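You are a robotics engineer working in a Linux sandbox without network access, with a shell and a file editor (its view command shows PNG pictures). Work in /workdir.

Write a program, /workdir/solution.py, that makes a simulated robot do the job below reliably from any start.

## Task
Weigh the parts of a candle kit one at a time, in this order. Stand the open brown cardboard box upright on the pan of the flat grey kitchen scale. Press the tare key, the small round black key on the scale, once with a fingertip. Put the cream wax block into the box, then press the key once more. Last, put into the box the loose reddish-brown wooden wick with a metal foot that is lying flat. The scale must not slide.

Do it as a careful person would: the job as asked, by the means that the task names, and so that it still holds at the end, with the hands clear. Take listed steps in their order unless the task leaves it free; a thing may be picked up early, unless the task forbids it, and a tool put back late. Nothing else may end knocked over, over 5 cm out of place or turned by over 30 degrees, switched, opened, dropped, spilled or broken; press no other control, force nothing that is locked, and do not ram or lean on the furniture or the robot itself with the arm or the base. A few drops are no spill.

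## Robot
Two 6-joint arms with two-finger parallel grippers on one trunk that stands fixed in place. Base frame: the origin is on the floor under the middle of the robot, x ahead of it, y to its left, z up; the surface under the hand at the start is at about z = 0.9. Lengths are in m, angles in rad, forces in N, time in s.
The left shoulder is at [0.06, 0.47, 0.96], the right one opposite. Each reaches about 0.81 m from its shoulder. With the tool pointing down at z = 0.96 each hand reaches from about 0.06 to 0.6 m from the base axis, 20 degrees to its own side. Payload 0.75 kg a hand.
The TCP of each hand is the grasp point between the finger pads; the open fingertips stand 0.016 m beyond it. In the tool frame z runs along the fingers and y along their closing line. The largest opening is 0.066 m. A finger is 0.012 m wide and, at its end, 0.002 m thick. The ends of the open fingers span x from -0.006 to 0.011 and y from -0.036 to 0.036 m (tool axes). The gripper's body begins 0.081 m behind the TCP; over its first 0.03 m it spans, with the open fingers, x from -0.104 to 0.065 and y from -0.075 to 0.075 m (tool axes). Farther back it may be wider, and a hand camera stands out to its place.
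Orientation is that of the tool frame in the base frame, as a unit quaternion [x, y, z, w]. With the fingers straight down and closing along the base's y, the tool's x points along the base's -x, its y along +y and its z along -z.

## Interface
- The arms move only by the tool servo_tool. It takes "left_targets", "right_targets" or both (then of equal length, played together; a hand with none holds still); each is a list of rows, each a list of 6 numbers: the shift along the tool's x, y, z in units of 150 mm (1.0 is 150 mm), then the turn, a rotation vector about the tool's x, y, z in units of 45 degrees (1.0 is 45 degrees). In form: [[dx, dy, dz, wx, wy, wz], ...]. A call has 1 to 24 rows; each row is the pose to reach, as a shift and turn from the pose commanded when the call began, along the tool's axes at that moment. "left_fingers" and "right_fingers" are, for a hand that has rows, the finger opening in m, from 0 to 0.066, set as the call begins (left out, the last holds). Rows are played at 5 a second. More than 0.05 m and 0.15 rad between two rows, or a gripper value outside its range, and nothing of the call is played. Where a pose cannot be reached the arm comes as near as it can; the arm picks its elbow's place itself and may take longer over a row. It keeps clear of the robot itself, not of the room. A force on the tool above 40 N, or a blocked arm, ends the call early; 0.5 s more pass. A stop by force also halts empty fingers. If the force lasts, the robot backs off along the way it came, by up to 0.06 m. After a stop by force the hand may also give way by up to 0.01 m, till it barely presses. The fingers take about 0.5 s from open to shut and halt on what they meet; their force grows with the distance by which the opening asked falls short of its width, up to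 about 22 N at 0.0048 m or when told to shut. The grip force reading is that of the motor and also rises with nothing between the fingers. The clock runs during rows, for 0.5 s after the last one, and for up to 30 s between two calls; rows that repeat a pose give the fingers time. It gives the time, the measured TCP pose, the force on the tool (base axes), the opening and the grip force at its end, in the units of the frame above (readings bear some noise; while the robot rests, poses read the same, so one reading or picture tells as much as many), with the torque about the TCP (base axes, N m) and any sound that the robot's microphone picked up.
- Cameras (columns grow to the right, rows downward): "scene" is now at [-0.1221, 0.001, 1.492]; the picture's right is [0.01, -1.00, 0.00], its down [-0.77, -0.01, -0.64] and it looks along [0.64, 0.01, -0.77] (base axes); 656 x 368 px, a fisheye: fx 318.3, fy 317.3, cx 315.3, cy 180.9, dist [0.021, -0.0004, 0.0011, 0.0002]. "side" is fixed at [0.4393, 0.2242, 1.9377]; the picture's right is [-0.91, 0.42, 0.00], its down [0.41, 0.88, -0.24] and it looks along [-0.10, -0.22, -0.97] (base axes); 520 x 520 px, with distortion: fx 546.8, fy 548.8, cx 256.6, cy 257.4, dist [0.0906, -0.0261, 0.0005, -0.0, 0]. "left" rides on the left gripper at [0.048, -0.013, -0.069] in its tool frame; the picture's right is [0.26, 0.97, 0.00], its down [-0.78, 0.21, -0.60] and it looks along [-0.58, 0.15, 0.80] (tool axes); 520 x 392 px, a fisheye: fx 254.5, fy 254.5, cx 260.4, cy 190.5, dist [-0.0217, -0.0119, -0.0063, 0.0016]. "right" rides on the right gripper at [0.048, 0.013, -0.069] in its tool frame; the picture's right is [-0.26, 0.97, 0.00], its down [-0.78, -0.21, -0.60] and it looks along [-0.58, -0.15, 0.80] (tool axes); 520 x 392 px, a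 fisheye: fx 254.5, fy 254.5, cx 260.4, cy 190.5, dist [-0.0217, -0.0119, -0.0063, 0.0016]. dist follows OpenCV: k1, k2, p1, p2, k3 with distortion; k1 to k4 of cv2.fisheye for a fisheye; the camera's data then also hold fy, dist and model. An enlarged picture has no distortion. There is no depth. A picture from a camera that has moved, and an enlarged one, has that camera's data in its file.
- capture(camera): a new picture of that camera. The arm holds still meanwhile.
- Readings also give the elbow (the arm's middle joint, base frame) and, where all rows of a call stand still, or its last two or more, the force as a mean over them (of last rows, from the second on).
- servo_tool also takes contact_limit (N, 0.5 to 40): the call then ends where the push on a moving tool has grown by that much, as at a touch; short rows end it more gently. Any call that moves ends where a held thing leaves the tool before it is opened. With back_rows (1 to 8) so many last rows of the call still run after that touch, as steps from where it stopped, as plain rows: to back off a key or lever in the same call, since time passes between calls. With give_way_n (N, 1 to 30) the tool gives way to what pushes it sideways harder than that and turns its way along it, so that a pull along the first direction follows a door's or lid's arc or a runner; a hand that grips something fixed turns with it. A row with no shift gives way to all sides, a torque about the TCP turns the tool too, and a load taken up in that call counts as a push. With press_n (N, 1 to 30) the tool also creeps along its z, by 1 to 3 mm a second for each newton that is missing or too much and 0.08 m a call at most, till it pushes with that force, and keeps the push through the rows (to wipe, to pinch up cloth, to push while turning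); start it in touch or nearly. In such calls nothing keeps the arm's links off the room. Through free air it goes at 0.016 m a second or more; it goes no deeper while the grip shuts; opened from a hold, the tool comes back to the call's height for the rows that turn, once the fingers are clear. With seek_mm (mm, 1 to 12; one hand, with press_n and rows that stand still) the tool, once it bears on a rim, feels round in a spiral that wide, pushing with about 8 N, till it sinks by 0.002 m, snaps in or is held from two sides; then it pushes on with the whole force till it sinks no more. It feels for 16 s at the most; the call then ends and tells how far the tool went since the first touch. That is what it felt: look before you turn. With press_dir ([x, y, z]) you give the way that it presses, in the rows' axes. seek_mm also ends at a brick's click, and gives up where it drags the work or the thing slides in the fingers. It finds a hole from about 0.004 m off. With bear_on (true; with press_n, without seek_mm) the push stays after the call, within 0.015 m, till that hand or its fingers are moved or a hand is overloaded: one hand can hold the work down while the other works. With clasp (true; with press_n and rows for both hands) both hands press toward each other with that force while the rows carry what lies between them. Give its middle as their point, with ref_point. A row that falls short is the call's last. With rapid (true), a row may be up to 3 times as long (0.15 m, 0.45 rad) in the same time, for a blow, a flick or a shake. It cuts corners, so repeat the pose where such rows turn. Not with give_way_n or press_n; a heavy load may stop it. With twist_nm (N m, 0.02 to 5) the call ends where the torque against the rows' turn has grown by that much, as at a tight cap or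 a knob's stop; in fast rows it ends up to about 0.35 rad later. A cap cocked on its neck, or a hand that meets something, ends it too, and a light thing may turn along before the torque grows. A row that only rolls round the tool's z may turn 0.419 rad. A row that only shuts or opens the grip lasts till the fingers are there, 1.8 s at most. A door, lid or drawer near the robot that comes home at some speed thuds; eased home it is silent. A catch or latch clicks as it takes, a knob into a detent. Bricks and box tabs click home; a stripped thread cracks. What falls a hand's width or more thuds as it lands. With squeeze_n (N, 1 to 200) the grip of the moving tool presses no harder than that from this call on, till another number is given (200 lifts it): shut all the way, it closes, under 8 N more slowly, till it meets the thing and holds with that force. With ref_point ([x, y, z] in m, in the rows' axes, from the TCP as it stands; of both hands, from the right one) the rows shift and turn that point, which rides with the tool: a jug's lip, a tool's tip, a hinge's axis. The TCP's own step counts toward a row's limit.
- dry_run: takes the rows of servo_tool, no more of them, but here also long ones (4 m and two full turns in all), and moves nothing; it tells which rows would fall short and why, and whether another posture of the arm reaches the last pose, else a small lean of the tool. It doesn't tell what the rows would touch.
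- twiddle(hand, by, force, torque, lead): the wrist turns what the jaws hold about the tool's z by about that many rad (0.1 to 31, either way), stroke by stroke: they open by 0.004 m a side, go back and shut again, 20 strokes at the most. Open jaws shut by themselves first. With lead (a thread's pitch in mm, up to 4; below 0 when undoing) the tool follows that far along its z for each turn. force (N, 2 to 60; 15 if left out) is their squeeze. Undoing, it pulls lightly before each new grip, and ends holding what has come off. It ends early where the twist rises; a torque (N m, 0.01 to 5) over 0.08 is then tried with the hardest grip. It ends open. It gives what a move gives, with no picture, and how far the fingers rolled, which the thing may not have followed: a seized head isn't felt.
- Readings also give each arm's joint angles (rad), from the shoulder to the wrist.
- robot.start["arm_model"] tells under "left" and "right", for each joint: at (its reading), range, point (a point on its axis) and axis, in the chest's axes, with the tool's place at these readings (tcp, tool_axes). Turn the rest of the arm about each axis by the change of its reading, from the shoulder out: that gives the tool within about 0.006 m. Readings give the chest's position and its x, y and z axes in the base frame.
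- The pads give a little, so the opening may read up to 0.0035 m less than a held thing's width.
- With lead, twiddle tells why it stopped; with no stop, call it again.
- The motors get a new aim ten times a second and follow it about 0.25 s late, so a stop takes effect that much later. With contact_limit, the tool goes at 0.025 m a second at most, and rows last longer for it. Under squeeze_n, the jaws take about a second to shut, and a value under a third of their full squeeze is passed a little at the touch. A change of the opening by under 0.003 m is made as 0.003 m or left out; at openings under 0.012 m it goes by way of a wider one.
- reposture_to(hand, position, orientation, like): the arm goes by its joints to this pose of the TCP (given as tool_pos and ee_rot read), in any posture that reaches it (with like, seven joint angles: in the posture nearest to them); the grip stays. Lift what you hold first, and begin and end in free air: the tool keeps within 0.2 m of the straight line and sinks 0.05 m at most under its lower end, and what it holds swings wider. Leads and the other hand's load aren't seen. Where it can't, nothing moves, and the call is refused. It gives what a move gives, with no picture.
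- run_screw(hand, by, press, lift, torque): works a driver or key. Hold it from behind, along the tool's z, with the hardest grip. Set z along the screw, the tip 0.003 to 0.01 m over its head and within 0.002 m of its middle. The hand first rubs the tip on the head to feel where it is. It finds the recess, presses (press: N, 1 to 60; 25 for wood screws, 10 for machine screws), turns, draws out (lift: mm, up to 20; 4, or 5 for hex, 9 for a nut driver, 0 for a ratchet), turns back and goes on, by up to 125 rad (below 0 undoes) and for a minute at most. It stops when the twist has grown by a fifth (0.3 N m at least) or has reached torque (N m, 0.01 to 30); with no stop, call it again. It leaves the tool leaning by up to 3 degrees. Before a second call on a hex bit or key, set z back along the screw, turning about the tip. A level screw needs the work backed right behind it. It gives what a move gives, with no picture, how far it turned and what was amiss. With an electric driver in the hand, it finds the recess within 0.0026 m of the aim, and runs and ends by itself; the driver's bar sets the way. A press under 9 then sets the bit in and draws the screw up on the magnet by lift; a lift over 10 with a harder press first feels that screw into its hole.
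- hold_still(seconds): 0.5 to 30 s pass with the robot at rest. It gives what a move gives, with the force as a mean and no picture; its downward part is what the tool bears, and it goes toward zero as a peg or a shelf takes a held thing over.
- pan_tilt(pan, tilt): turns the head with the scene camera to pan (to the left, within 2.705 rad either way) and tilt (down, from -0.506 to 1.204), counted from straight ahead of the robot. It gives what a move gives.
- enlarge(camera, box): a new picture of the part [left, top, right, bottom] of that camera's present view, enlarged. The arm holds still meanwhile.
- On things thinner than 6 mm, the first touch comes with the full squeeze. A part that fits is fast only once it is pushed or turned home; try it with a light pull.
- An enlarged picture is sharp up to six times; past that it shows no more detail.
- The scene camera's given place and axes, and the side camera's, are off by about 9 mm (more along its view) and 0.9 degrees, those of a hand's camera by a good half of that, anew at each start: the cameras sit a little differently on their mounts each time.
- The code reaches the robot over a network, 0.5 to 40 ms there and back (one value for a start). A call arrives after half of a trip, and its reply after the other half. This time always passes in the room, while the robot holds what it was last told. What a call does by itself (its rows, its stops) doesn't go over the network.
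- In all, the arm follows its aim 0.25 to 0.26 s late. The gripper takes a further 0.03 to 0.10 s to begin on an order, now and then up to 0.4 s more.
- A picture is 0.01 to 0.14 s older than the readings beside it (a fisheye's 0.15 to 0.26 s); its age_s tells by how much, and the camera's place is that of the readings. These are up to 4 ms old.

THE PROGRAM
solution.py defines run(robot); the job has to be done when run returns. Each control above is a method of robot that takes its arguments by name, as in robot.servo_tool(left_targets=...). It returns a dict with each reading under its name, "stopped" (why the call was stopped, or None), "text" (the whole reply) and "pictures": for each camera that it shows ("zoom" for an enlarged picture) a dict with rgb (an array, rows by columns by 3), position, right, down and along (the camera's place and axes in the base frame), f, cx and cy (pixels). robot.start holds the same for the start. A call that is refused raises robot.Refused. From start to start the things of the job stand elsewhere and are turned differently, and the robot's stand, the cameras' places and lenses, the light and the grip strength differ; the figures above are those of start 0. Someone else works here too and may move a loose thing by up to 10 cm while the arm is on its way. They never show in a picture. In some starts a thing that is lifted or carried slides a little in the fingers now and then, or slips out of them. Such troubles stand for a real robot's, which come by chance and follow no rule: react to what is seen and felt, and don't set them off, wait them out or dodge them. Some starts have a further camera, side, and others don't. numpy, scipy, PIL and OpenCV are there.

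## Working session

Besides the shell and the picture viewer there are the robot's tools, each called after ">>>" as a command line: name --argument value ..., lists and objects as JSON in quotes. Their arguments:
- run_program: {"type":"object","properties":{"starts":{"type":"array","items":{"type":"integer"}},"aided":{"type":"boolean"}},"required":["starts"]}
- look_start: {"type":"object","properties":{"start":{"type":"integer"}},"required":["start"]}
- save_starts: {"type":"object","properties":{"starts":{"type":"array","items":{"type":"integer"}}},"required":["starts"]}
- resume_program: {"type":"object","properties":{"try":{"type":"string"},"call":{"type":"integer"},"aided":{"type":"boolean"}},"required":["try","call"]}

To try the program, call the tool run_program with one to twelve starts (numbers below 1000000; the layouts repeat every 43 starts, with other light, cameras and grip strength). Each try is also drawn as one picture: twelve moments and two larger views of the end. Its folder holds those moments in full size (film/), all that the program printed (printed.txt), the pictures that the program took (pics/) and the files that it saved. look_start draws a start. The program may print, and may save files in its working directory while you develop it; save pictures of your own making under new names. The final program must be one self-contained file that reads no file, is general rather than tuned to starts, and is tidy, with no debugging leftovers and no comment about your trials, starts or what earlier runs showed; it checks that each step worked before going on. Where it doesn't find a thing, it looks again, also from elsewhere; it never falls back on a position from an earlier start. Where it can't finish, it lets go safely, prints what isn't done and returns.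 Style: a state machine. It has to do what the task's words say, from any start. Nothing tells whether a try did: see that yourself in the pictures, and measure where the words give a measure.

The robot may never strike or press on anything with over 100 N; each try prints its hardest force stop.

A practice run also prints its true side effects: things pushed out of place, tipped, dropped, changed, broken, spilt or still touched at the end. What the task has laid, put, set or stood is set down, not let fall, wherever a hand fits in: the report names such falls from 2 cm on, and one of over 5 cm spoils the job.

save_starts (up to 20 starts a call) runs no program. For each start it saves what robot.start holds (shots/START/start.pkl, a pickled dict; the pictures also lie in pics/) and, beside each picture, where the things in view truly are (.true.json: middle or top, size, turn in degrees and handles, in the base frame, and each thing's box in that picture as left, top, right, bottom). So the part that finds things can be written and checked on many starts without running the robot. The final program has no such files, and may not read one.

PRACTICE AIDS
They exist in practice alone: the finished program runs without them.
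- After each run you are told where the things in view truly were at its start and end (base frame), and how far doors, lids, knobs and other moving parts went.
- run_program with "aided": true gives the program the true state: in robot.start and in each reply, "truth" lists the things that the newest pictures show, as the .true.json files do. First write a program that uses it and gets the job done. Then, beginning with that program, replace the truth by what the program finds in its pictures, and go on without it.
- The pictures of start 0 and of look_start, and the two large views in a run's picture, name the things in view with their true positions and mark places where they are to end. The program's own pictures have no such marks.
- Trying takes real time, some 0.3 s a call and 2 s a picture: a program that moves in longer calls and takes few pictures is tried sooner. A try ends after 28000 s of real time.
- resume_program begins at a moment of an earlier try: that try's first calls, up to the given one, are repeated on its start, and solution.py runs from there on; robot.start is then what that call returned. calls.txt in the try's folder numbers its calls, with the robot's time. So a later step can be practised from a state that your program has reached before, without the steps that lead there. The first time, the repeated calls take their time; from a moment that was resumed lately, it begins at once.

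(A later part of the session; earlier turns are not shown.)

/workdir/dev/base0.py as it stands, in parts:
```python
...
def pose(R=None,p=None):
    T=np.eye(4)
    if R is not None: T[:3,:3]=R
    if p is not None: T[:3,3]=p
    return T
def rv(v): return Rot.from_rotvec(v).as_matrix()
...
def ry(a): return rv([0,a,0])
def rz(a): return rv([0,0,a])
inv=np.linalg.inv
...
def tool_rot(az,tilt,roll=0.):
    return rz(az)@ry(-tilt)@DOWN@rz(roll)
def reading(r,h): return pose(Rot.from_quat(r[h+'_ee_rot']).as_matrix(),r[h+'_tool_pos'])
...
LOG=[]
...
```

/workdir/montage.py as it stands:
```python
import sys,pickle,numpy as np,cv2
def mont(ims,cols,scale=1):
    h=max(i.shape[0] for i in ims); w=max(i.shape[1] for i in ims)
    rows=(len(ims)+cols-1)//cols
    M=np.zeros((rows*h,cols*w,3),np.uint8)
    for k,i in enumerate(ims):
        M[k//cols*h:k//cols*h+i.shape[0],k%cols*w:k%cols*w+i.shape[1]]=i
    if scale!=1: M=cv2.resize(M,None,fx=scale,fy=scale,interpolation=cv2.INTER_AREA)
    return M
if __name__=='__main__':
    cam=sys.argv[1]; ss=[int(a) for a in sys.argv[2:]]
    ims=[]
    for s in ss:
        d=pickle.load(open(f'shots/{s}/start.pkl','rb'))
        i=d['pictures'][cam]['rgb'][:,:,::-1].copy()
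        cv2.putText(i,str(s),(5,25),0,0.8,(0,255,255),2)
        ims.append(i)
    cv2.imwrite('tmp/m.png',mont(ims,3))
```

>>> run_program --starts '[0]' --aided true

```text
start 0: the program ran to its end; ended at 23 s after 22 calls; force stops 0; side effects: none; picture: runs/004_start0/film.png
truly, at the start (base frame, m): open gift box middle [0.44, 0.272, 0.945], turned -117.0 degrees; kitchen scale pan top [0.538, -0.023, 0.918], turned -82.0 degrees; kitchen scale tare button middle [0.443, -0.093, 0.919], slid to -0.0 (shut 0.0, open 0.002); wax block middle [0.612, -0.212, 0.914], turned -26.0 degrees; spare wooden wick middle [0.444, -0.2, 0.904], turned -90.0 degrees; kitchen scale middle [0.52, -0.026, 0.909], turned -82.0 degrees; thank-you card middle [0.555, -0.475, 0.9], turned -96.0 degrees; ink pad middle [0.549, -0.345, 0.907], turned -90.0 degrees; mould drawer middle [0.453, -0.46, 0.775], slid to 0.0 (shut 0.0, open 0.36); ink pad lid middle [0.622, -0.345, 0.903], turned to 180.0 degrees (shut 0.0, open 180.0); small flat lid mould middle [0.623, -0.63, 0.905], turned -90.0 degrees; wick drawer middle [0.453, 0.12, 0.775], slid to 0.0 (shut 0.0, open 0.36)
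truly, at the end (base frame, m): open gift box middle [0.44, 0.272, 0.945], turned -117.0 degrees; kitchen scale pan top [0.538, -0.023, 0.918], turned -82.0 degrees; kitchen scale tare button middle [0.443, -0.093, 0.919], slid to -0.0 (shut 0.0, open 0.002); wax block middle [0.612, -0.212, 0.914], turned -26.0 degrees; spare wooden wick middle [0.444, -0.2, 0.904], turned -90.0 degrees; kitchen scale middle [0.52, -0.026, 0.909], turned -82.0 degrees; wick drawer middle [0.453, 0.12, 0.775], slid to 0.0 (shut 0.0, open 0.36); wax tap middle [0.67, 0.308, 1.118], turned to 0.0 degrees (shut 0.0, open 90.0); wax drip tray middle [0.63, 0.33, 0.906], turned -90.0 degrees; melter heat dial middle [0.712, 0.266, 1.015], turned to 0.0 degrees (shut 0.0, open 180.0)
truly, parts that move: kitchen scale tare button slides from 0 (shut) to 2 (open) mm: -0 at the start, -0 to -0 on the way, -0 at the end; mould drawer slides from 0 (shut) to 360 (open) mm: 0 at the start, 0 to 0 on the way, 0 at the end; ink pad lid turns from 0 (shut) to 180 (open) degrees: 180 at the start, 180 to 180 on the way, 180 at the end; wick drawer slides from 0 (shut) to 360 (open) mm: 0 at the start, 0 to 0 on the way, 0 at the end; wax tap turns from 0 (shut) to 90 (open) degrees: 0 at the start, 0 to 0 on the way, 0 at the end; melter heat dial turns from 0 (shut) to 180 (open) degrees: 0 at the start, 0 to 0 on the way, 0 at the end
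ntre': [0.555, -0.475, 0.9], 'size': [0.1, 0.065, 0.0], 'yaw': -96.0, 'tilt': 0, 'foot_top_z': [0.9, 0.9]}, {'name': 'ink pad', 'centre': [0.549, -0.345, 0.907], 'size': [0.11, 0.072, 0.014], 'yaw': -90.0, 'tilt': 0, 'foot_top_z': [0.9, 0.914]}, {'name': 'wax tap', 'centre': [0.67, 0.308, 1.118], 'handles': [[0.67, 0.3, 1.122]], 'moves': 'turns', 'axis': [0.0, 0.0, -1.0], 'pivot': [0.67, 0.33, 1.104], 'now': 0.0, 'shut_open': [0.0, 90.0]}, {'name': 'mould drawer', 'centre': [0.453, -0.46, 0.775], 'handles': [[0.236, -0.46, 0.79]], 'moves': 'slides', 'axis': [-1.0, 0.0, 0.0], 'now': 0.0, 'shut_open': [0.0, 0.36]}, {'name': 'ink pad lid', 'centre': [0.622, -0.345, 0.903], 'handles': [[0.658, -0.345, 0.907]], 'moves': 'turns', 'axis': [0.0, 1.0, 0.0], 'pivot': [0.586, -0.345, 0.912], 'now': 180.0, 'shut_open': [0.0, 180.0]}, {'name': 'small flat lid mould', 'centre': [0.623, -0.63, 0.905], 'size': [0.097, 0.097, 0.011], 'yaw': -90.0, 'tilt': 0, 'foot_top_z': [0.9, 0.911]}, {'name': 'wax drip tray', 'centre': [0.63, 0.33, 0.906], 'size': [0.17, 0.16, 0.012], 'yaw': -90.0, 'tilt': 0, 'foot_top_z': [0.9, 0.912]}], 'pictures': {}}
right t 6.2 cmd [ 0.35 -0.15  1.15] err mm [-5.  -3.3 -0.7] deg [-0.8  0.6 -0.3] F [-6.0, -9.1, -6.3] pics []
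right t 10.9 cmd [0.33 0.08 1.1 ] err mm [ 2.  -0.4 -4.2] deg [-0.6 -0.4 -0.3] F [-0.2, -1.6, 3.7] pics []
dict_keys(['stopped', 'text', '4.20 times; it has an f, cx and cy of its own', 'truth', 'pictures'])
right t 12.7 cmd [0.33 0.08 1.1 ] err mm [ 2.2 -0.3 -5.4] deg [-0.6 -0.3 -0.4] F [0.8, 0.3, 4.1] pics []
dict_keys(['stopped', 'text', '4.20 times; it has an f, cx and cy of its own', 'truth', 'pictures'])
right t 15.2 cmd [0.33 0.08 1.1 ] err mm [ 0.9  0.6 -6.1] deg [-0.7 -0.6 -0.3] F [0.2, -2.3, 2.8] pics []
dict_keys(['stopped', 'text', '4.20 times; it has an f, cx and cy of its own', 'truth', 'pictures'])
right t 17.8 cmd [0.33 0.08 1.1 ] err mm [ 0.3  0.5 -7.8] deg [-1.2 -0.4 -0.1] F [-4.4, -6.5, -0.1] pics []
dict_keys(['stopped', 'text', '4.20 times; it has an f, cx and cy of its own', 'truth', 'pictures'])
right t 20.9 cmd [0.33 0.08 1.1 ] err mm [ 1.2  0.2 -7.7] deg [ -0.6 -10.7  -0.5] F [5.6, 5.5, 3.4] pics []
dict_keys(['stopped', 'text', '4.20 times; it has an f, cx and cy of its own', 'truth', 'pictures'])
right t 22.5 cmd [0.33 0.08 1.1 ] err mm [ 0.7  0.2 -8. ] deg [ -0.6 -10.1  -0.4] F [3.6, 3.7, 2.8] pics []
dict_keys(['stopped', 'text', '4.20 times; it has an f, cx and cy of its own', 'truth', 'pictures'])
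```

```bash
cd /workdir; ls runs/004_start0 runs/004_start0/pics; cut -c1-700 runs/004_start0/printed.txt | head -70; cat runs/004_start0/calls.txt | cut -c1-200
```

```text
runs/004_start0:
calls.txt
film
film.png
log.pkl
pics
printed.txt
solution.py

runs/004_start0/pics:
000_left.json
000_left.png
000_right.json
000_right.png
000_scene.json
000_scene.png
000_side.json
000_side.png
003_scene.json
003_scene.png
004_zoom.json
004_zoom.png
005_zoom.json
005_zoom.png
010_zoom.json
010_zoom.png
011_right.json
011_right.png
013_zoom.json
013_zoom.png
014_right.json
014_right.png
016_zoom.json
016_zoom.png
019_zoom.json
019_zoom.png
021_zoom.json
021_zoom.png
023_zoom.json
023_zoom.png
024_right.json
024_right.png
left t 2.6 cmd [0.3  0.47 1.17] err mm [ 4.6  1.4 -6.4] deg [-0.8  0.8  0. ] F [11.6, -0.9, 10.0] pics []
time: 2.6
left_tool_pos: [0.3046, 0.4714, 1.1636]
left_ee_rot: [0.0, 1.0, -0.007, -0.007]
left_wrist_force: [11.6, -0.9, 10.0]
left_ft_torque: [0.08, 0.33, 0.06]
left_grip_width: 0.0659
left_gripper_force: 0.0
left_joint angles: [-0.017, -0.312, 0.0, 1.545, 0.016, 1.925, -0.012]
left_elbow: [0.0249, 0.4688, 1.2639]
right_tool_pos: [0.3005, -0.4698, 1.1582]
right_ee_rot: [0.002, 1.0, 0.0, -0.004]
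right_wrist_force: [-0.4, -0.5, -1.5]
right_ft_torque: [-0.06, -0.25, -0.04]
right_grip_width: 0.0659
right_gripper_force: 0.2
right_joint angles: [0.0, -0.335, 0.0, 1.583, 0.0, 1.902, 0.002]
right_elbow: [0.0181, -0.4701, 1.263]
left joints allow a turn about the tool's z of: [2.967, -2.967]
chest position: [-0.0001, 0.0001, 0.9602]
chest axes: [[1.0, 0.0, 0.0], [0.0, 1.0, 0.0], [0.0, 0.0, 1.0]]
head pan, tilt: [0.01, 0.878]
time: 3.6
left_tool_pos: [0.3045, 0.4714, 1.1635]
left_ee_rot: [-0.001, 1.0, -0.007, -0.008]
left_wrist_force: [11.1, -0.9, 10.1]
left_ft_torque: [0.11, 0.33, 0.07]
left_grip_width: 0.0659
left_gripper_force: 0.1
left_joint angles: [-0.017, -0.312, 0.0, 1.545, 0.016, 1.925, -0.012]
left_elbow: [0.0249, 0.4688, 1.2639]
right_tool_pos: [0.3004, -0.4699, 1.1582]
right_ee_rot: [0.002, 1.0, 0.0, -0.004]
right_wrist_force: [-1.1, 0.4, -1.9]
right_ft_torque: [-0.05, -0.3, -0.02]
right_grip_width: 0.0659
right_gripper_force: 0.1
right_joint angles: [0.0, -0.335, 0.0, 1.583, 0.0, 1.902, 0.002]
right_elbow: [0.0181, -0.4701, 1.263]
chest position: [-0.0001, 0.0001, 0.9602]
chest axes: [[1.0, 0.0, 0.0], [0.0, 1.0, 0.0], [0.0, 0.0, 1.0]]
head pan, tilt: [0.0, 0.799]
dict_keys(['stopped', 'text', 'time', 'left_tool_pos', 'left_ee_rot', 'left_wrist_force', 'left_ft_torque', 'left_grip_width', 'left_gripper_force', 'left_joint angles', 'left_elbow', 'right_tool_pos', 'right_ee_rot', 'right_wrist_force', 'right_ft_torque', 'right_grip_width', 'right_gripper_force', 'right_joint angles', 'right_elbow', 'chest position', 'chest axes', 'head pan, tilt', 'truth', 'pictures']) []
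taken
dict_keys(['stopped', 'text', 'taken', 'truth', 'pictures'])
1.91 times; it has an f, cx and cy of its own
{'position': array([-0.1174, -0.    ,  1.4988]), 'right': array([ 2.e-04, -1.e+00,  0.e+00]), 'down': array([-7.165e-01, -1.000e-04, -6.976e-01]), 'along': array([ 6.976e-01,  1.000e-04, -7.165e-01]), 'f': 608.2, 'cx': 303.9, 'cy': 340.9, 'age_s': 0.209, 'rgb': (656, 656, 3)}
{'position': array([-0.1174, -0.    ,  1.4988]), 'right': array([ 2.e-04, -1.e+00,  0.e+00]), 'down': array([-7.165e-01, -1.000e-04, -6.976e-01]), 'along': array([ 6.976e-01,  1.000e-04, -7.165e-01]), 'f': 1851.6, 'cx': 208.3, 'cy': 454.0, 'age_s': 0.206, 'rgb': (656, 656, 3)}
{'stopped': None, 'text': 'right hand would fall short: row 2 (row 2: joint 5 at its end (1 is at the shoulder); short by 0.223 m and 0.0 rad; no clear posture reaches the last pose from here)', 'right hand would fall short': 'row 2 (row 2: joint 5 at its end (1 is at the shoulder); short by 0.223 m and 0.0 rad; no clear posture reaches the last pose from here)', 'truth': [{'name': 'open gift box', 'centre': [0.44, 0.272, 0.945], 'size': [0.125, 0.125, 0.09], 'yaw': -117.0, 'tilt': 0, 'foot_top_z': [0.9, 0.99]}, {'name': 'kitchen scale pan', 'top': [0.538, -0.023, 0.918], 'size': [0.146, 0.14], 'yaw': -82.0}, {'name': 'kitchen scale tare button', 'centre': [0.443, -0.093, 0.919], 'handles': 
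right t 6.2 cmd [ 0.35 -0.15  1.15] err mm [-5.  -3.3 -0.7] deg [-0.8  0.6 -0.3] F [-6.0, -9.1, -6.3] pics []
right t 10.9 cmd [0.33 0.08 1.1 ] err mm [ 2.  -0.4 -4.2] deg [-0.6 -0.4 -0.3] F [-0.2, -1.6, 3.7] pics []
dict_keys(['stopped', 'text', '4.20 times; it has an f, cx and cy of its own', 'truth', 'pictures'])
right t 12.7 cmd [0.33 0.08 1.1 ] err mm [ 2.2 -0.3 -5.4] deg [-0.6 -0.3 -0.4] F [0.8, 0.3, 4.1] pics []
dict_keys(['stopped', 'text', '4.20 times; it has an f, cx and cy of its own', 'truth', 'pictures'])
right t 15.2 cmd [0.33 0.08 1.1 ] err mm [ 0.9  0.6 -6.1] deg [-0.7 -0.6 -0.3] F [0.2, -2.3, 2.8] pics []
dict_keys(['stopped', 'text', '4.20 times; it has an f, cx and cy of its own', 'truth', 'pictures'])
right t 17.8 cmd [0.33 0.08 1.1 ] err mm [ 0.3  0.5 -7.8] deg [-1.2 -0.4 -0.1] F [-4.4, -6.5, -0.1] pics []
dict_keys(['stopped', 'text', '4.20 times; it has an f, cx and cy of its own', 'truth', 'pictures'])
right t 20.9 cmd [0.33 0.08 1.1 ] err mm [ 1.2  0.2 -7.7] deg [ -0.6 -10.7  -0.5] F [5.6, 5.5, 3.4] pics []
dict_keys(['stopped', 'text', '4.20 times; it has an f, cx and cy of its own', 'truth', 'pictures'])
right t 22.5 cmd [0.33 0.08 1.1 ] err mm [ 0.7  0.2 -8. ] deg [ -0.6 -10.1  -0.4] F [3.6, 3.7, 2.8] pics []
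dict_keys(['stopped', 'text', '4.20 times; it has an f, cx and cy of its own', 'truth', 'pictures'])
1 2.6 s servo_tool
2 3.6 s pan_tilt
3 3.6 s capture
4 3.6 s enlarge
5 3.7 s enlarge
6 3.7 s dry_run
7 6.2 s servo_tool
8 10.9 s servo_tool
9 10.9 s enlarge
10 10.9 s capture
11 12.7 s servo_tool
12 12.7 s enlarge
13 12.7 s capture
14 15.2 s servo_tool
15 15.2 s enlarge
16 17.8 s servo_tool
17 17.8 s enlarge
18 20.9 s servo_tool
19 20.9 s enlarge
20 22.5 s servo_tool
21 22.5 s enlarge
22 22.5 s capture
```

```bash
cd /workdir; cat > m.py <<'E'
import sys,cv2
from montage import mont
cols=int(sys.argv[1]); sc=float(sys.argv[2])
ims=[]
for f in sys.argv[3:]:
    i=cv2.imread(f); cv2.putText(i,f.split('/')[-1][:-4],(5,20),0,0.6,(0,200,255),2); ims.append(i)
cv2.imwrite('tmp/m.png',mont(ims,cols,sc))
E
P=runs/004_start0/pics; python3 m.py 3 1 $P/010_zoom.png $P/013_zoom.png $P/016_zoom.png $P/019_zoom.png $P/021_zoom.png $P/023_zoom.png; cp tmp/m.png tmp/m1.png; python3 m.py 3 1 $P/004_zoom.png $P/005_zoom.png $P/003_scene.png $P/011_right.png $P/014_right.png $P/024_right.png
```

```text
(no output)
```

View /workdir/tmp/m1.png

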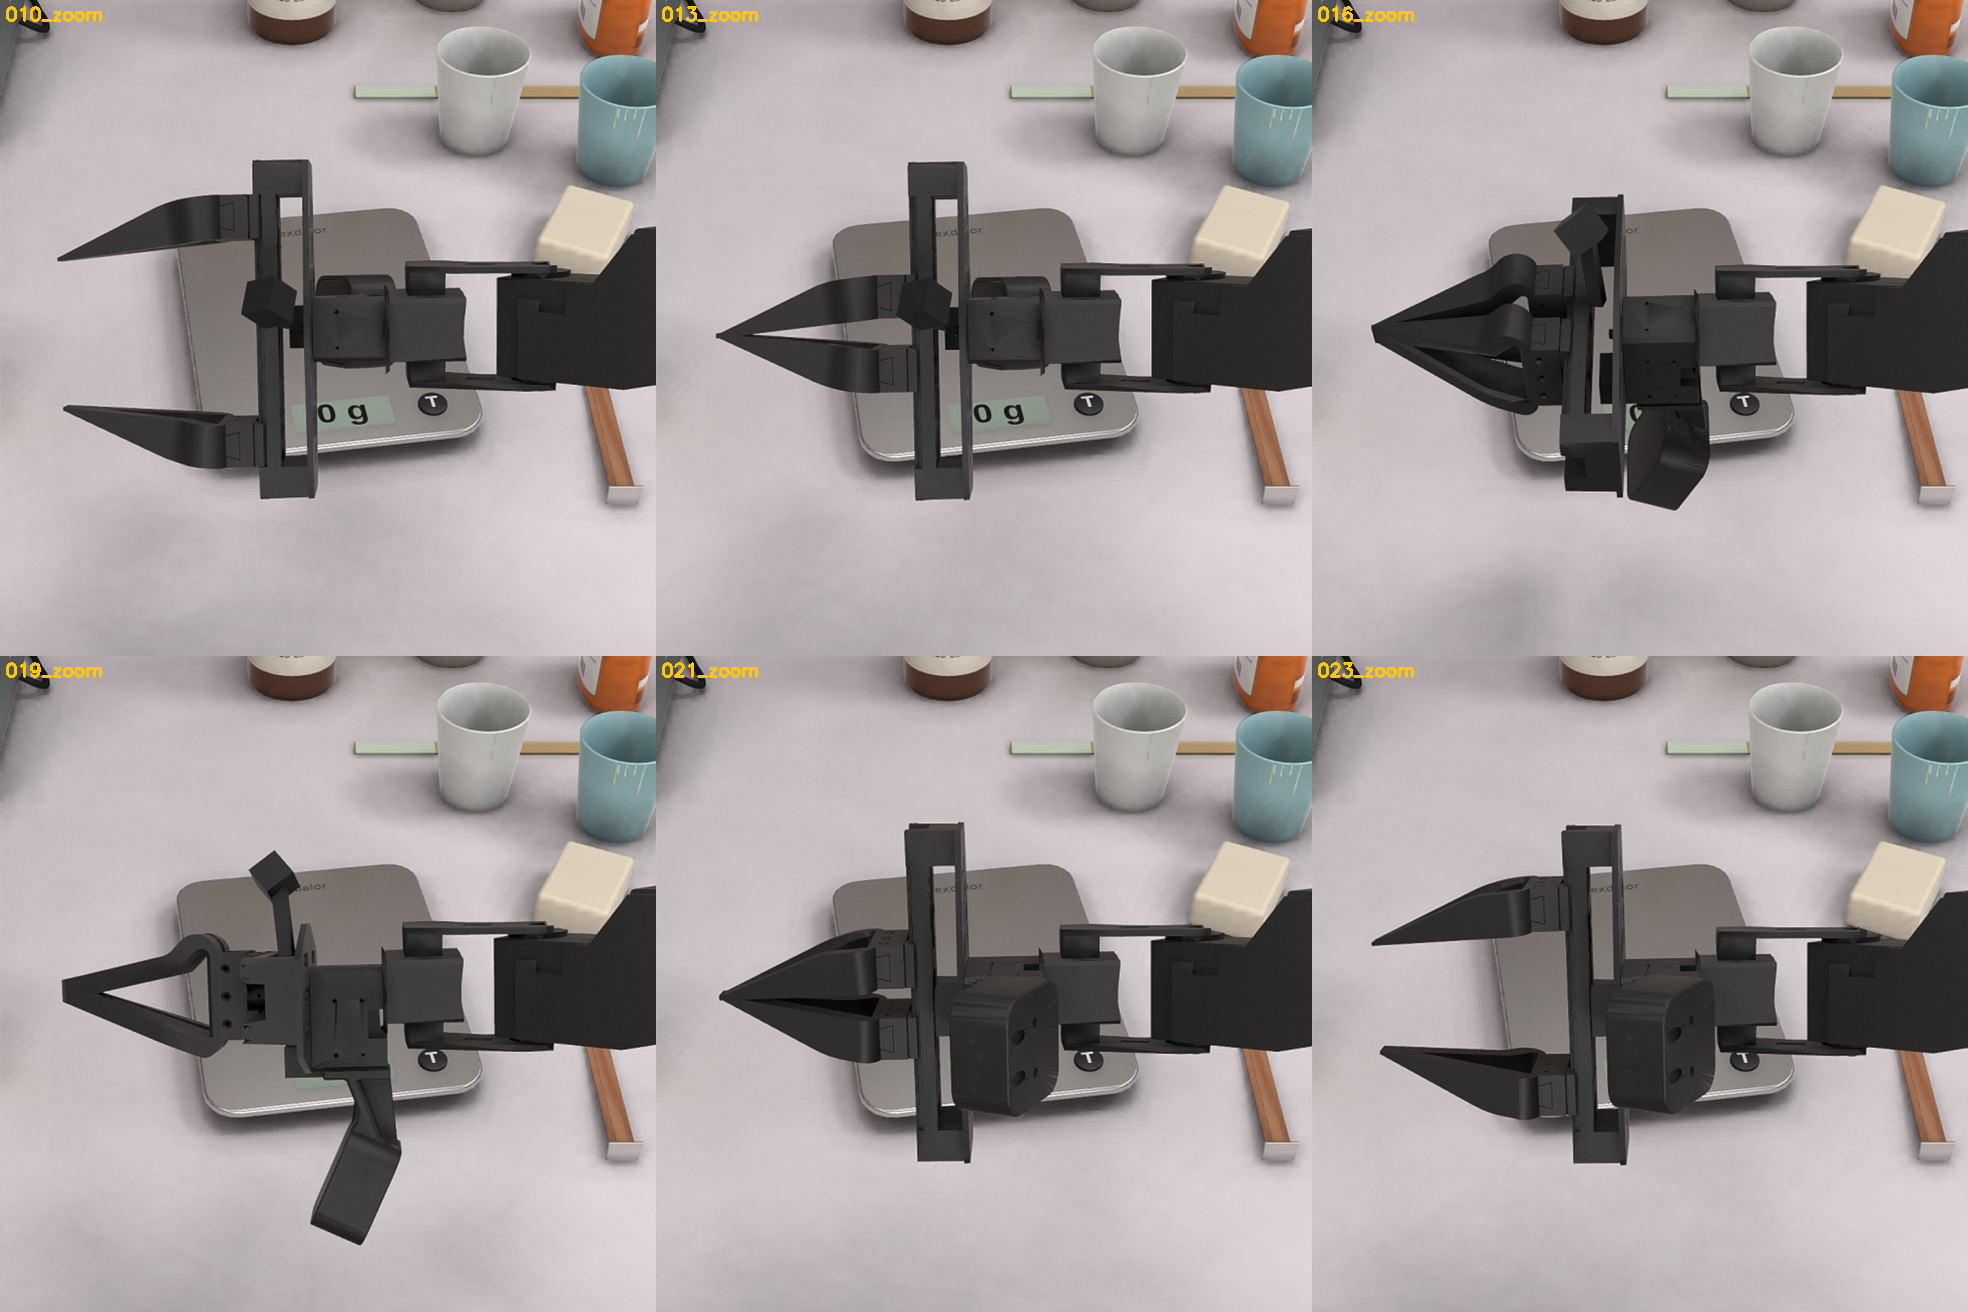

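View /workdir/tmp/m.png

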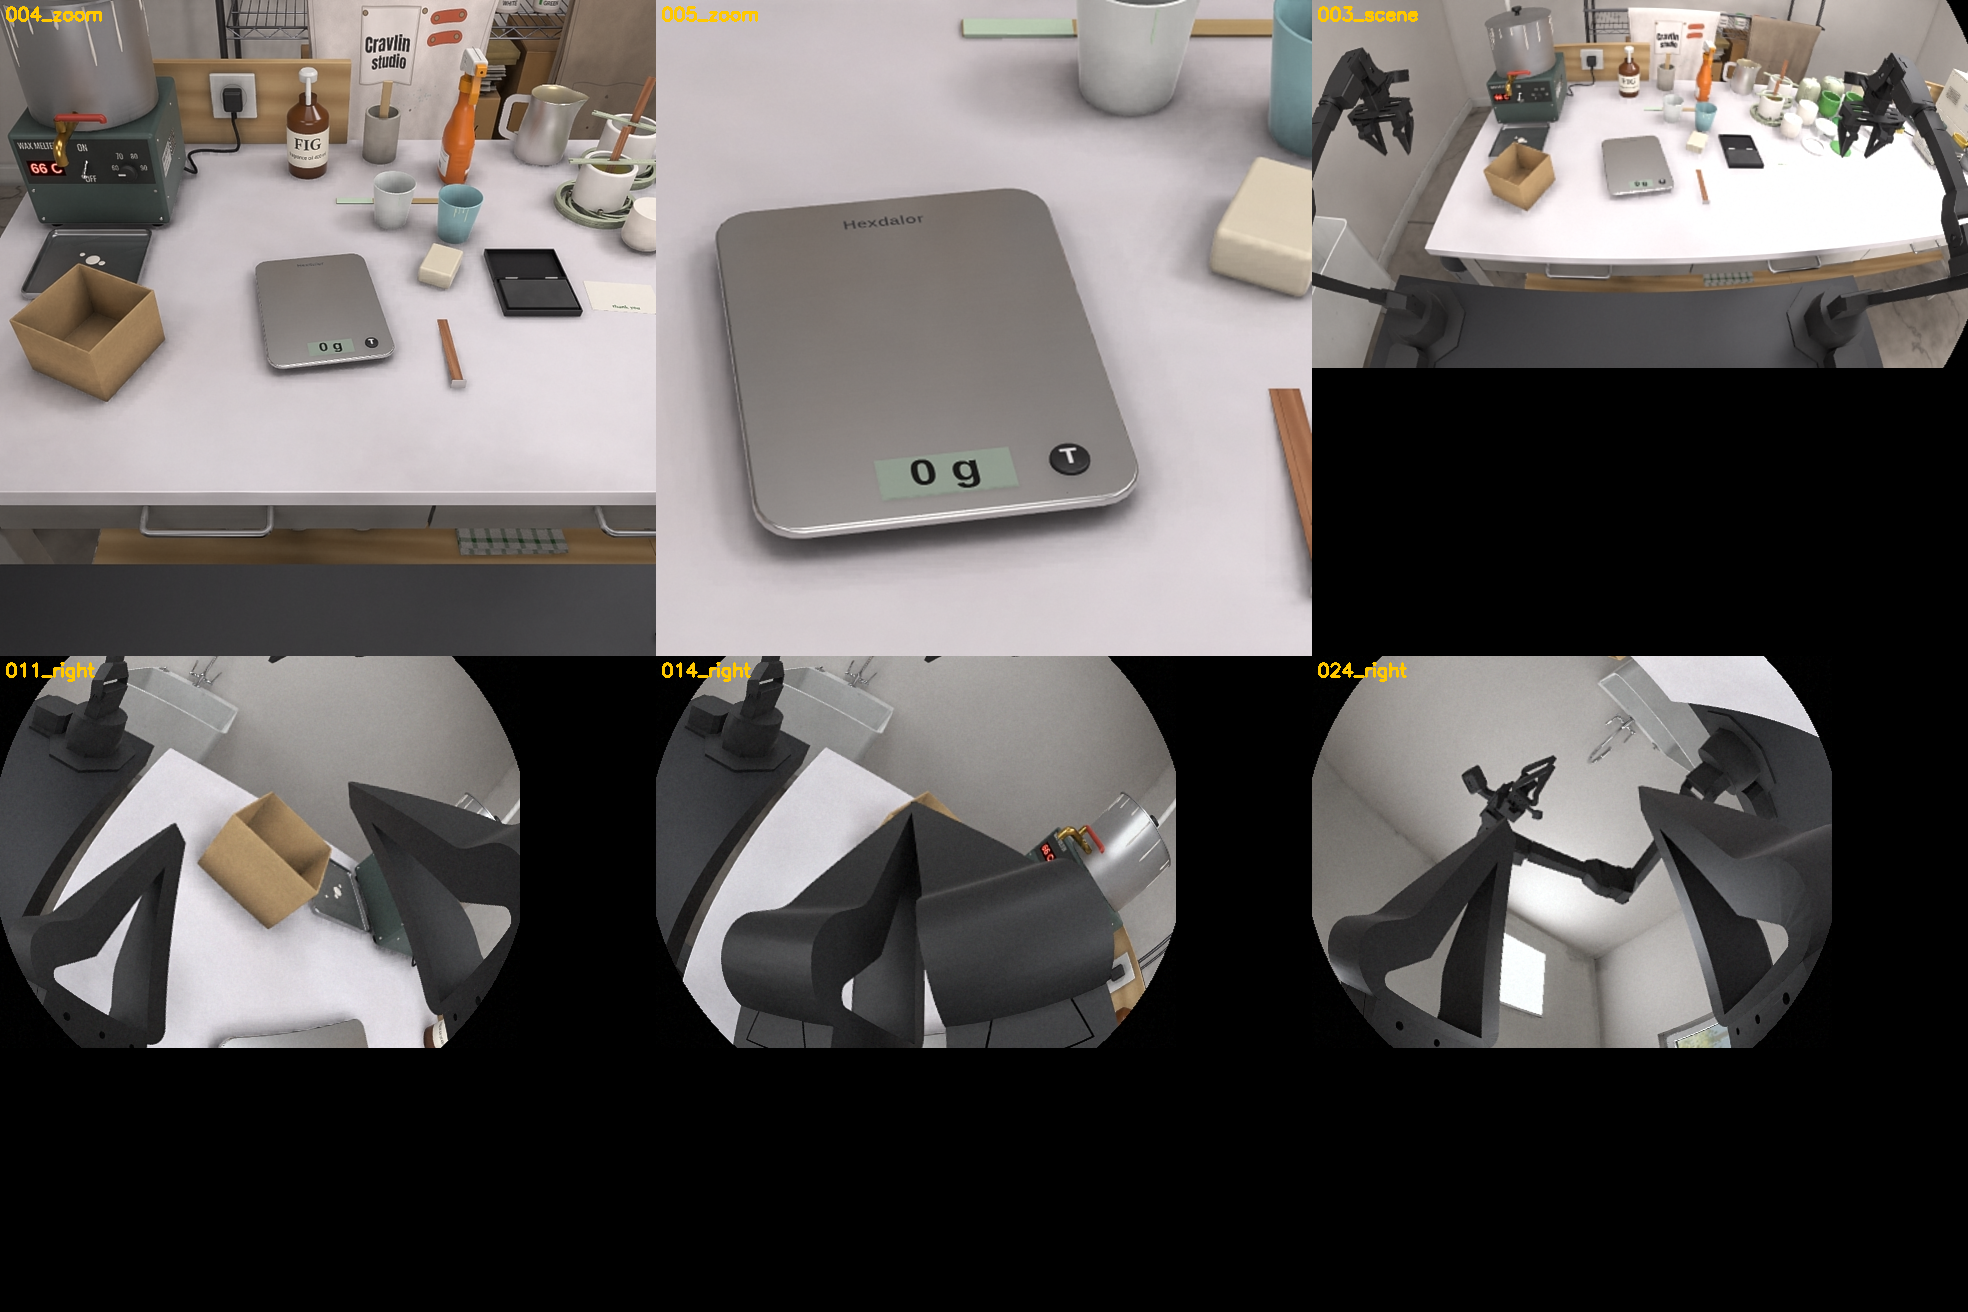

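```bash
cd /workdir; cat > tmp/grid.py <<'E'
import sys; sys.path.insert(0,'dev'); sys.path.insert(0,'.')
from base0 import *
from montage import mont
log=pickle.load(open('runs/004_start0/log.pkl','rb'))
G=[r for t,r in log if t=='grip']
C=np.array([-0.122,0,1.495]); P=np.array([0.33,0.0,1.10]); v=(P-C)/np.linalg.norm(P-C); z=np.array([0,1.,0])
errs=[([2,-.4,-4.2],[-.6,-.4,-.3]),([2.2,-.3,-5.4],[-.6,-.3,-.4]),None,([.3,.5,-7.8],[-1.2,-.4,-.1])]
ims=[]
for k,roll,ax in [(0,0,1),(1,0,1),(3,math.pi/2,0)]:
    x=-v; Rm=np.column_stack([x,np.cross(z,x),z])@rz(roll)
    T=pose(rv(np.radians(errs[k][1]))@Rm,P+z*.08+np.array(errs[k][0])/1000)
    p=G[k]['pictures']['zoom']
    # rectify to the tool plane, 4 px/mm
    zz=np.arange(30,-190,-1/3.); aa=np.arange(-120,100,1/3.) if ax==0 else np.arange(-100,100,1/3.)
    Z,A=np.meshgrid(zz,aa); X=np.zeros(Z.shape+(3,)); X[...,2]=Z/1000; X[...,ax]=A/1000
    W=X@T[:3,:3].T+T[:3,3]-p['position']
    d=W@p['along']; u=p['cx']+p['f']*(W@p['right'])/d; w=p['cy']+p['f']*(W@p['down'])/d
    im=cv2.remap(p['rgb'][:,:,::-1].copy(),u.astype('f4'),w.astype('f4'),1)
    im=(255*(im/255.)**0.6).astype('u1')
    for t in range(30,-190,-10):
        c=int((30-t)*3); cv2.line(im,(c,0),(c,im.shape[0]),(0,0,255) if t==0 else (0,200,0),1)
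        if t%20==0: cv2.putText(im,str(t),(c,12),0,0.4,(255,0,0),1)
    for t in range(int(aa[0]),100,10):
        c=int((t-aa[0])*3); cv2.line(im,(0,c),(im.shape[1],c),(0,0,255) if t==0 else (0,200,0),1); cv2.putText(im,str(t),(0,c),0,0.4,(255,0,0),1)
    ims.append(im)
cv2.imwrite('tmp/m.png',mont(ims,3))
E
python3 tmp/grid.py
```

```text
(no output)
```

View /workdir/tmp/m.png

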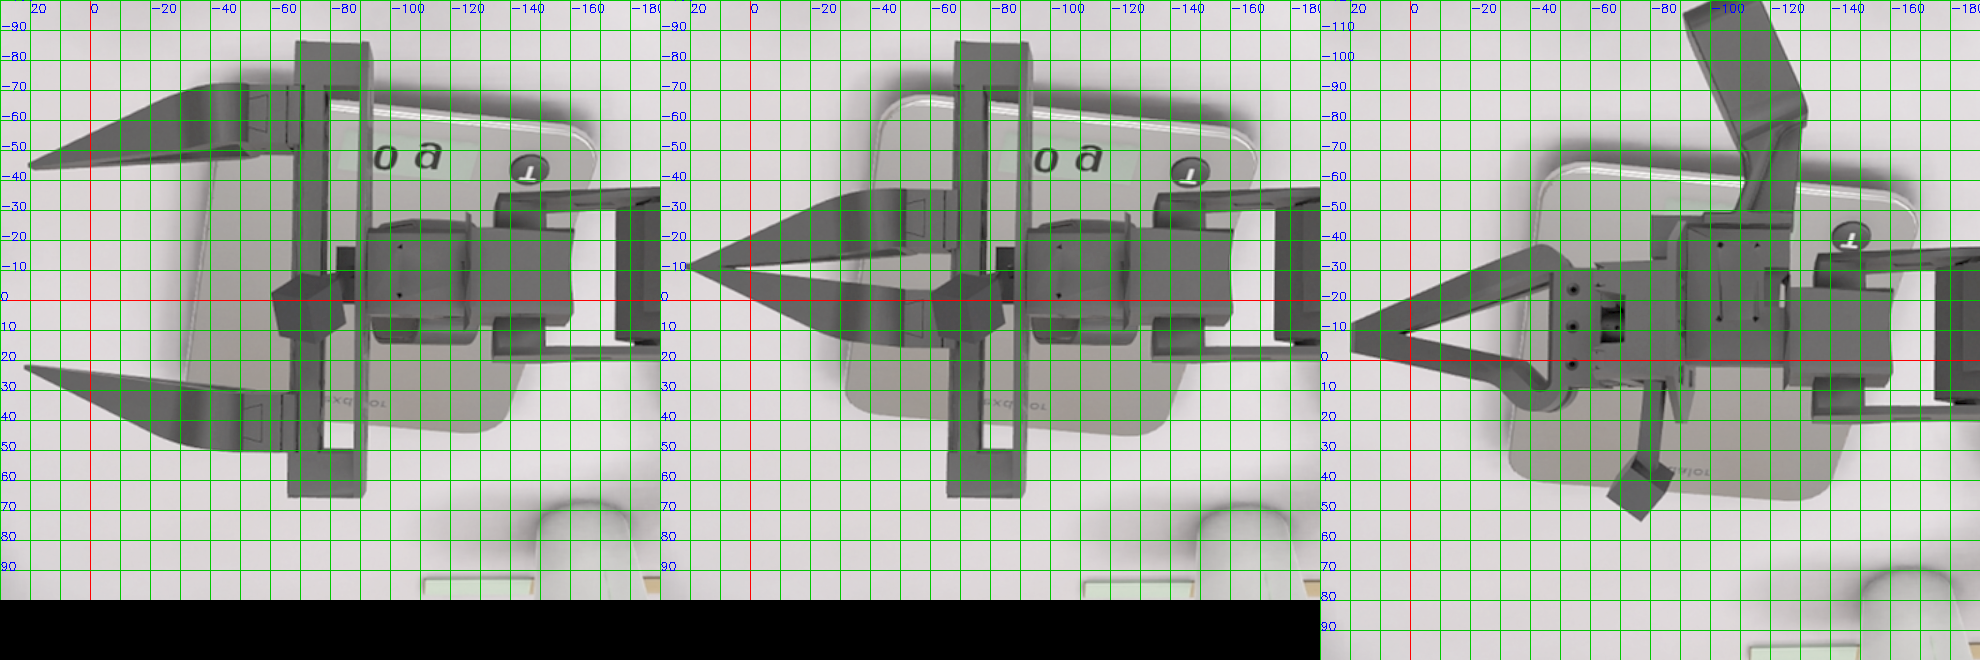

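```bash
cd /workdir
cat > dev/base1.py <<'E'
class Kin:
    def __init__(s,start,name):
        m=start['arm_model'][name]; P=np.array(m['point']); s.S=P[1]+np.array(start['chest position'])
        s.a=np.linalg.norm(P[3]-P[1]); s.b=np.linalg.norm(P[5]-P[3]); s.c=np.linalg.norm(np.array(m['tcp'])-P[5])
    def fk(s,q):
        R=rz(q[0])@ry(q[1]); p=s.S+R[:,2]*s.a; R=R@ry(q[2]); p=p+R[:,2]*s.b
        R=R@rz(q[3])@ry(q[4])@rz(q[5]); return pose(R,p+R[:,2]*s.c)
    def ik(s,T):
        W=T[:3,3]-s.c*T[:3,2]-s.S; d=np.linalg.norm(W); az=math.atan2(W[1],W[0])
        e=math.acos(np.clip((d*d-s.a**2-s.b**2)/(2*s.a*s.b),-1,1))
        u=math.atan2(math.hypot(W[0],W[1]),W[2])-math.atan2(s.b*math.sin(e),s.a+s.b*math.cos(e))
        M=(rz(az)@ry(u+e)).T@T[:3,:3]
        return np.array([az,u,e,math.atan2(M[1,2],M[0,2]),math.acos(np.clip(M[2,2],-1,1)),math.atan2(M[2,1],-M[2,0])]),d
class JHand(Hand):
    def __init__(s,robot,name):
        super().__init__(robot,name); s.k=Kin(robot.start,name); s.q=s.k.ik(s.cmd)[0]
    def goq(s,q,fingers=None,hold=1,**kw):
        n=1
        while True:
            way=[s.k.fk(s.q+(q-s.q)*k/n) for k in range(n+1)]
            D=[inv(a)@b for a,b in zip(way,way[1:])]
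            if all(np.linalg.norm(d[:3,3])<.04 and Rot.from_matrix(d[:3,:3]).magnitude()<.14 for d in D): break
            n+=1
        way=way[1:]+[way[-1]]*hold
        while way:
            part,way=way[:24],way[24:]; rows=[]
            for W in part:
                D=inv(s.cmd)@W
                rows.append([float(x) for x in (*(D[:3,3]/.15),*(Rot.from_matrix(D[:3,:3]).as_rotvec()/(math.pi/4)))])
            a={s.name+'_targets':rows}
            if fingers is not None: a[s.name+'_fingers']=fingers
            s.r=s.robot.servo_tool(**a,**kw); s.cmd=part[-1]
            if s.r['stopped']: print('STOP',s.r['stopped'])
        s.q=q.copy(); s.r['qcmd']=q.copy(); s.r['hand']=s.name; s.r['qm']=s.k.ik(reading(s.r,s.name))[0]
        if 'short' in s.r['text']: print(s.r['text'])
        return s.r
    def to(s,T,**kw): return s.goq(s.k.ik(T)[0],**kw)
def log(tag,r): LOG.append((tag,r))
def dump(): pickle.dump(LOG,open('log.pkl','wb'))
E
cat dev/base0.py dev/base1.py > solution.py; cat >> solution.py <<'E'
def run(robot):
    rng=np.random.default_rng(1)
    H={h:JHand(robot,h) for h in ('left','right')}
    log('start',robot.start)
    park={h:pose(tool_rot(0,0),[0.27,y,1.17]) for h,y in (('left',.47),('right',-.47))}
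    for h in H: log('move',H[h].to(park[h]))
    r=robot.pan_tilt(pan=0.0,tilt=0.8)
    r=robot.capture(camera='scene'); log('scene',r)
    th={t['name']:t for t in r['truth']}
    log('zoom',robot.enlarge(camera='scene',box=[170,100,480,250]))
    B=np.array(th['open gift box']['centre']); S=np.array(th['kitchen scale']['centre'])
    for h,a in H.items():
        n=0
        while n<12:
            C=(B if n%2 else .5*(B+S)).copy(); C[2]=rng.uniform(1.09,1.14); C[:2]+=rng.uniform(-.04,.04,2)
            az=math.atan2(*(C-a.k.S)[1::-1])+rng.uniform(-.6,.6); tilt=rng.uniform(0,.8); roll=rng.uniform(-1,1) if n<8 else rng.uniform(2,2.8)
            R=tool_rot(az,tilt,roll); look=R@np.array([.15,0,1.]); C[:2]-=look[:2]/abs(look[2])*.12
            T=pose(R,C); q,d=a.k.ik(T)
            if d>.598 or q[4]>2.15 or abs(q[5])>2.9 or q[1]>1.4 or C[0]>.55: continue
            log('move',a.goq(q,hold=2)); log('hand',robot.capture(camera=h)); n+=1
            if n in (3,):
                for ax in range(3):
                    for s in (.003,.003,.003,-.003,-.003,-.003,-.003,-.003,.006):
                        T=T.copy(); T[ax,3]+=s; log('step',a.to(T,hold=1))
                    log('hand',robot.capture(camera=h))
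                for k in range(3):
                    r=robot.hold_still(seconds=2); r.update(qcmd=a.q,hand=h,qm=a.k.ik(reading(r,h))[0]); log('step',r)
        log('move',a.to(park[h]))
        for f in (.066,.03,0.):
            log('move',a.to(park[h],fingers=f,hold=4)); log('fing',robot.capture(camera=h)); log('fingz',robot.enlarge(camera=h,box=[140,90,380,250]))
    dump()
E
```

```text
(no output)
```

>>> run_program --starts '[2,6,36]' --aided true

```text
start 2: the program ran to its end; ended at 159 s after 140 calls; force stops 0; side effects: none; picture: runs/005_start2/film.png
truly, at the start (base frame, m): open gift box middle [0.384, 0.183, 0.945], turned -158.0 degrees; kitchen scale pan top [0.451, -0.02, 0.918], turned 96.0 degrees; kitchen scale tare button middle [0.548, 0.046, 0.919], slid to -0.0 (shut 0.0, open 0.002); wax block middle [0.568, -0.209, 0.914], turned -114.0 degrees; spare wooden wick middle [0.444, -0.2, 0.904], turned -90.0 degrees; kitchen scale middle [0.469, -0.018, 0.909], turned 96.0 degrees; wax tap middle [0.67, 0.308, 1.118], turned to 0.0 degrees (shut 0.0, open 90.0); wick drawer middle [0.453, 0.12, 0.775], slid to 0.0 (shut 0.0, open 0.36); melter heat dial middle [0.712, 0.266, 1.015], turned to 0.0 degrees (shut 0.0, open 180.0)
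truly, at the end (base frame, m): open gift box middle [0.384, 0.183, 0.945], turned -158.0 degrees; kitchen scale pan top [0.451, -0.02, 0.918], turned 96.0 degrees; kitchen scale tare button middle [0.548, 0.046, 0.919], slid to -0.0 (shut 0.0, open 0.002); wax block middle [0.568, -0.209, 0.914], turned -114.0 degrees; spare wooden wick middle [0.444, -0.2, 0.904], turned -90.0 degrees; kitchen scale middle [0.469, -0.018, 0.909], turned 96.0 degrees; thank-you card middle [0.555, -0.475, 0.9], turned -96.0 degrees; ink pad middle [0.549, -0.345, 0.907], turned -90.0 degrees; mould drawer middle [0.453, -0.46, 0.775], slid to 0.0 (shut 0.0, open 0.36); wax tap middle [0.67, 0.308, 1.118], turned to 0.0 degrees (shut 0.0, open 90.0)
truly, parts that move: kitchen scale tare button slides from 0 (shut) to 2 (open) mm: -0 at the start, -0 to -0 on the way, -0 at the end; wax tap turns from 0 (shut) to 90 (open) degrees: 0 at the start, 0 to 0 on the way, 0 at the end; wick drawer slides from 0 (shut) to 360 (open) mm: 0 at the start, 0 to 0 on the way, 0 at the end; melter heat dial turns from 0 (shut) to 180 (open) degrees: 0 at the start, 0 to 0 on the way, 0 at the end; mould drawer slides from 0 (shut) to 360 (open) mm: 0 at the start, 0 to 0 on the way, 0 at the end; melter switch turns from 0 (shut) to 50 (open) degrees: -0 at the start, -0 to -0 on the way, -0 at the end; ink pad lid turns from 0 (shut) to 180 (open) degrees: 180 at the start, 180 to 180 on the way, 180 at the end

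start 6: the program ran to its end; ended at 167 s after 143 calls; force stops 0; side effects: none; picture: runs/005_start6/film.png
truly, at the start (base frame, m): open gift box middle [0.347, 0.111, 0.945], turned 97.0 degrees; kitchen scale pan top [0.38, -0.094, 0.918], turned 105.0 degrees; kitchen scale tare button middle [0.465, -0.013, 0.919], slid to -0.0 (shut 0.0, open 0.002); wax block middle [0.566, -0.274, 0.914], turned -87.0 degrees; spare wooden wick middle [0.444, -0.3, 0.904], turned -90.0 degrees; kitchen scale middle [0.397, -0.089, 0.909], turned 105.0 degrees
truly, at the end (base frame, m): open gift box middle [0.347, 0.111, 0.945], turned 97.0 degrees; kitchen scale pan top [0.38, -0.094, 0.918], turned 105.0 degrees; kitchen scale tare button middle [0.465, -0.013, 0.919], slid to -0.0 (shut 0.0, open 0.002); wax block middle [0.566, -0.274, 0.914], turned -87.0 degrees; spare wooden wick middle [0.444, -0.3, 0.904], turned -90.0 degrees; kitchen scale middle [0.397, -0.089, 0.909], turned 105.0 degrees; ink pad middle [0.549, -0.445, 0.907], turned -90.0 degrees; thank-you card middle [0.555, -0.575, 0.9], turned -96.0 degrees; ink pad lid middle [0.622, -0.445, 0.903], turned to 180.0 degrees (shut 0.0, open 180.0); mould drawer middle [0.453, -0.56, 0.775], slid to 0.0 (shut 0.0, open 0.36)
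truly, parts that move: kitchen scale tare button slides from 0 (shut) to 2 (open) mm: -0 at the start, -0 to -0 on the way, -0 at the end; ink pad lid turns from 0 (shut) to 180 (open) degrees: 180 at the start, 180 to 180 on the way, 180 at the end; mould drawer slides from 0 (shut) to 360 (open) mm: 0 at the start, 0 to 0 on the way, 0 at the end; wax tap turns from 0 (shut) to 90 (open) degrees: 0 at the start, 0 to 0 on the way, 0 at the end; wick drawer slides from 0 (shut) to 360 (open) mm: 0 at the start, 0 to 0 on the way, 0 at the end; melter heat dial turns from 0 (shut) to 180 (open) degrees: 0 at the start, 0 to 0 on the way, 0 at the end; melter switch turns from 0 (shut) to 50 (open) degrees: -0 at the start, -0 to -0 on the way, -0 at the end

start 36: the program ran to its end; ended at 159 s after 142 calls; force stops 0; side effects: none; picture: runs/005_start36/film.png
truly, at the start (base frame, m): open gift box middle [0.319, 0.095, 0.945], turned -4.0 degrees; kitchen scale pan top [0.458, -0.073, 0.918], turned -89.0 degrees; kitchen scale tare button middle [0.355, -0.13, 0.919], slid to -0.0 (shut 0.0, open 0.002); wax block middle [0.571, -0.272, 0.914], turned -48.0 degrees; spare wooden wick middle [0.444, -0.25, 0.904], turned -90.0 degrees; kitchen scale middle [0.44, -0.073, 0.909], turned -89.0 degrees; ink pad middle [0.549, -0.395, 0.907], turned -90.0 degrees; wax tap middle [0.67, 0.257, 1.118], turned to 0.0 degrees (shut 0.0, open 90.0)
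truly, at the end (base frame, m): open gift box middle [0.319, 0.095, 0.945], turned -4.0 degrees; kitchen scale pan top [0.458, -0.073, 0.918], turned -89.0 degrees; kitchen scale tare button middle [0.355, -0.13, 0.919], slid to -0.0 (shut 0.0, open 0.002); wax block middle [0.571, -0.272, 0.914], turned -48.0 degrees; spare wooden wick middle [0.444, -0.25, 0.904], turned -90.0 degrees; kitchen scale middle [0.44, -0.073, 0.909], turned -89.0 degrees; ink pad middle [0.549, -0.395, 0.907], turned -90.0 degrees; thank-you card middle [0.555, -0.525, 0.9], turned -96.0 degrees; mould drawer middle [0.453, -0.51, 0.775], slid to 0.0 (shut 0.0, open 0.36); ink pad lid middle [0.622, -0.395, 0.903], turned to 180.0 degrees (shut 0.0, open 180.0)
truly, parts that move: kitchen scale tare button slides from 0 (shut) to 2 (open) mm: -0 at the start, -0 to -0 on the way, -0 at the end; wax tap turns from 0 (shut) to 90 (open) degrees: 0 at the start, 0 to 0 on the way, 0 at the end; mould drawer slides from 0 (shut) to 360 (open) mm: 0 at the start, 0 to 0 on the way, 0 at the end; ink pad lid turns from 0 (shut) to 180 (open) degrees: 180 at the start, 180 to 180 on the way, 180 at the end; wick drawer slides from 0 (shut) to 360 (open) mm: 0 at the start, 0 to 0 on the way, 0 at the end; melter heat dial turns from 0 (shut) to 180 (open) degrees: 0 at the start, 0 to 0 on the way, 0 at the end; melter switch turns from 0 (shut) to 50 (open) degrees: -0 at the start, -0 to -0 on the way, -0 at the end
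```

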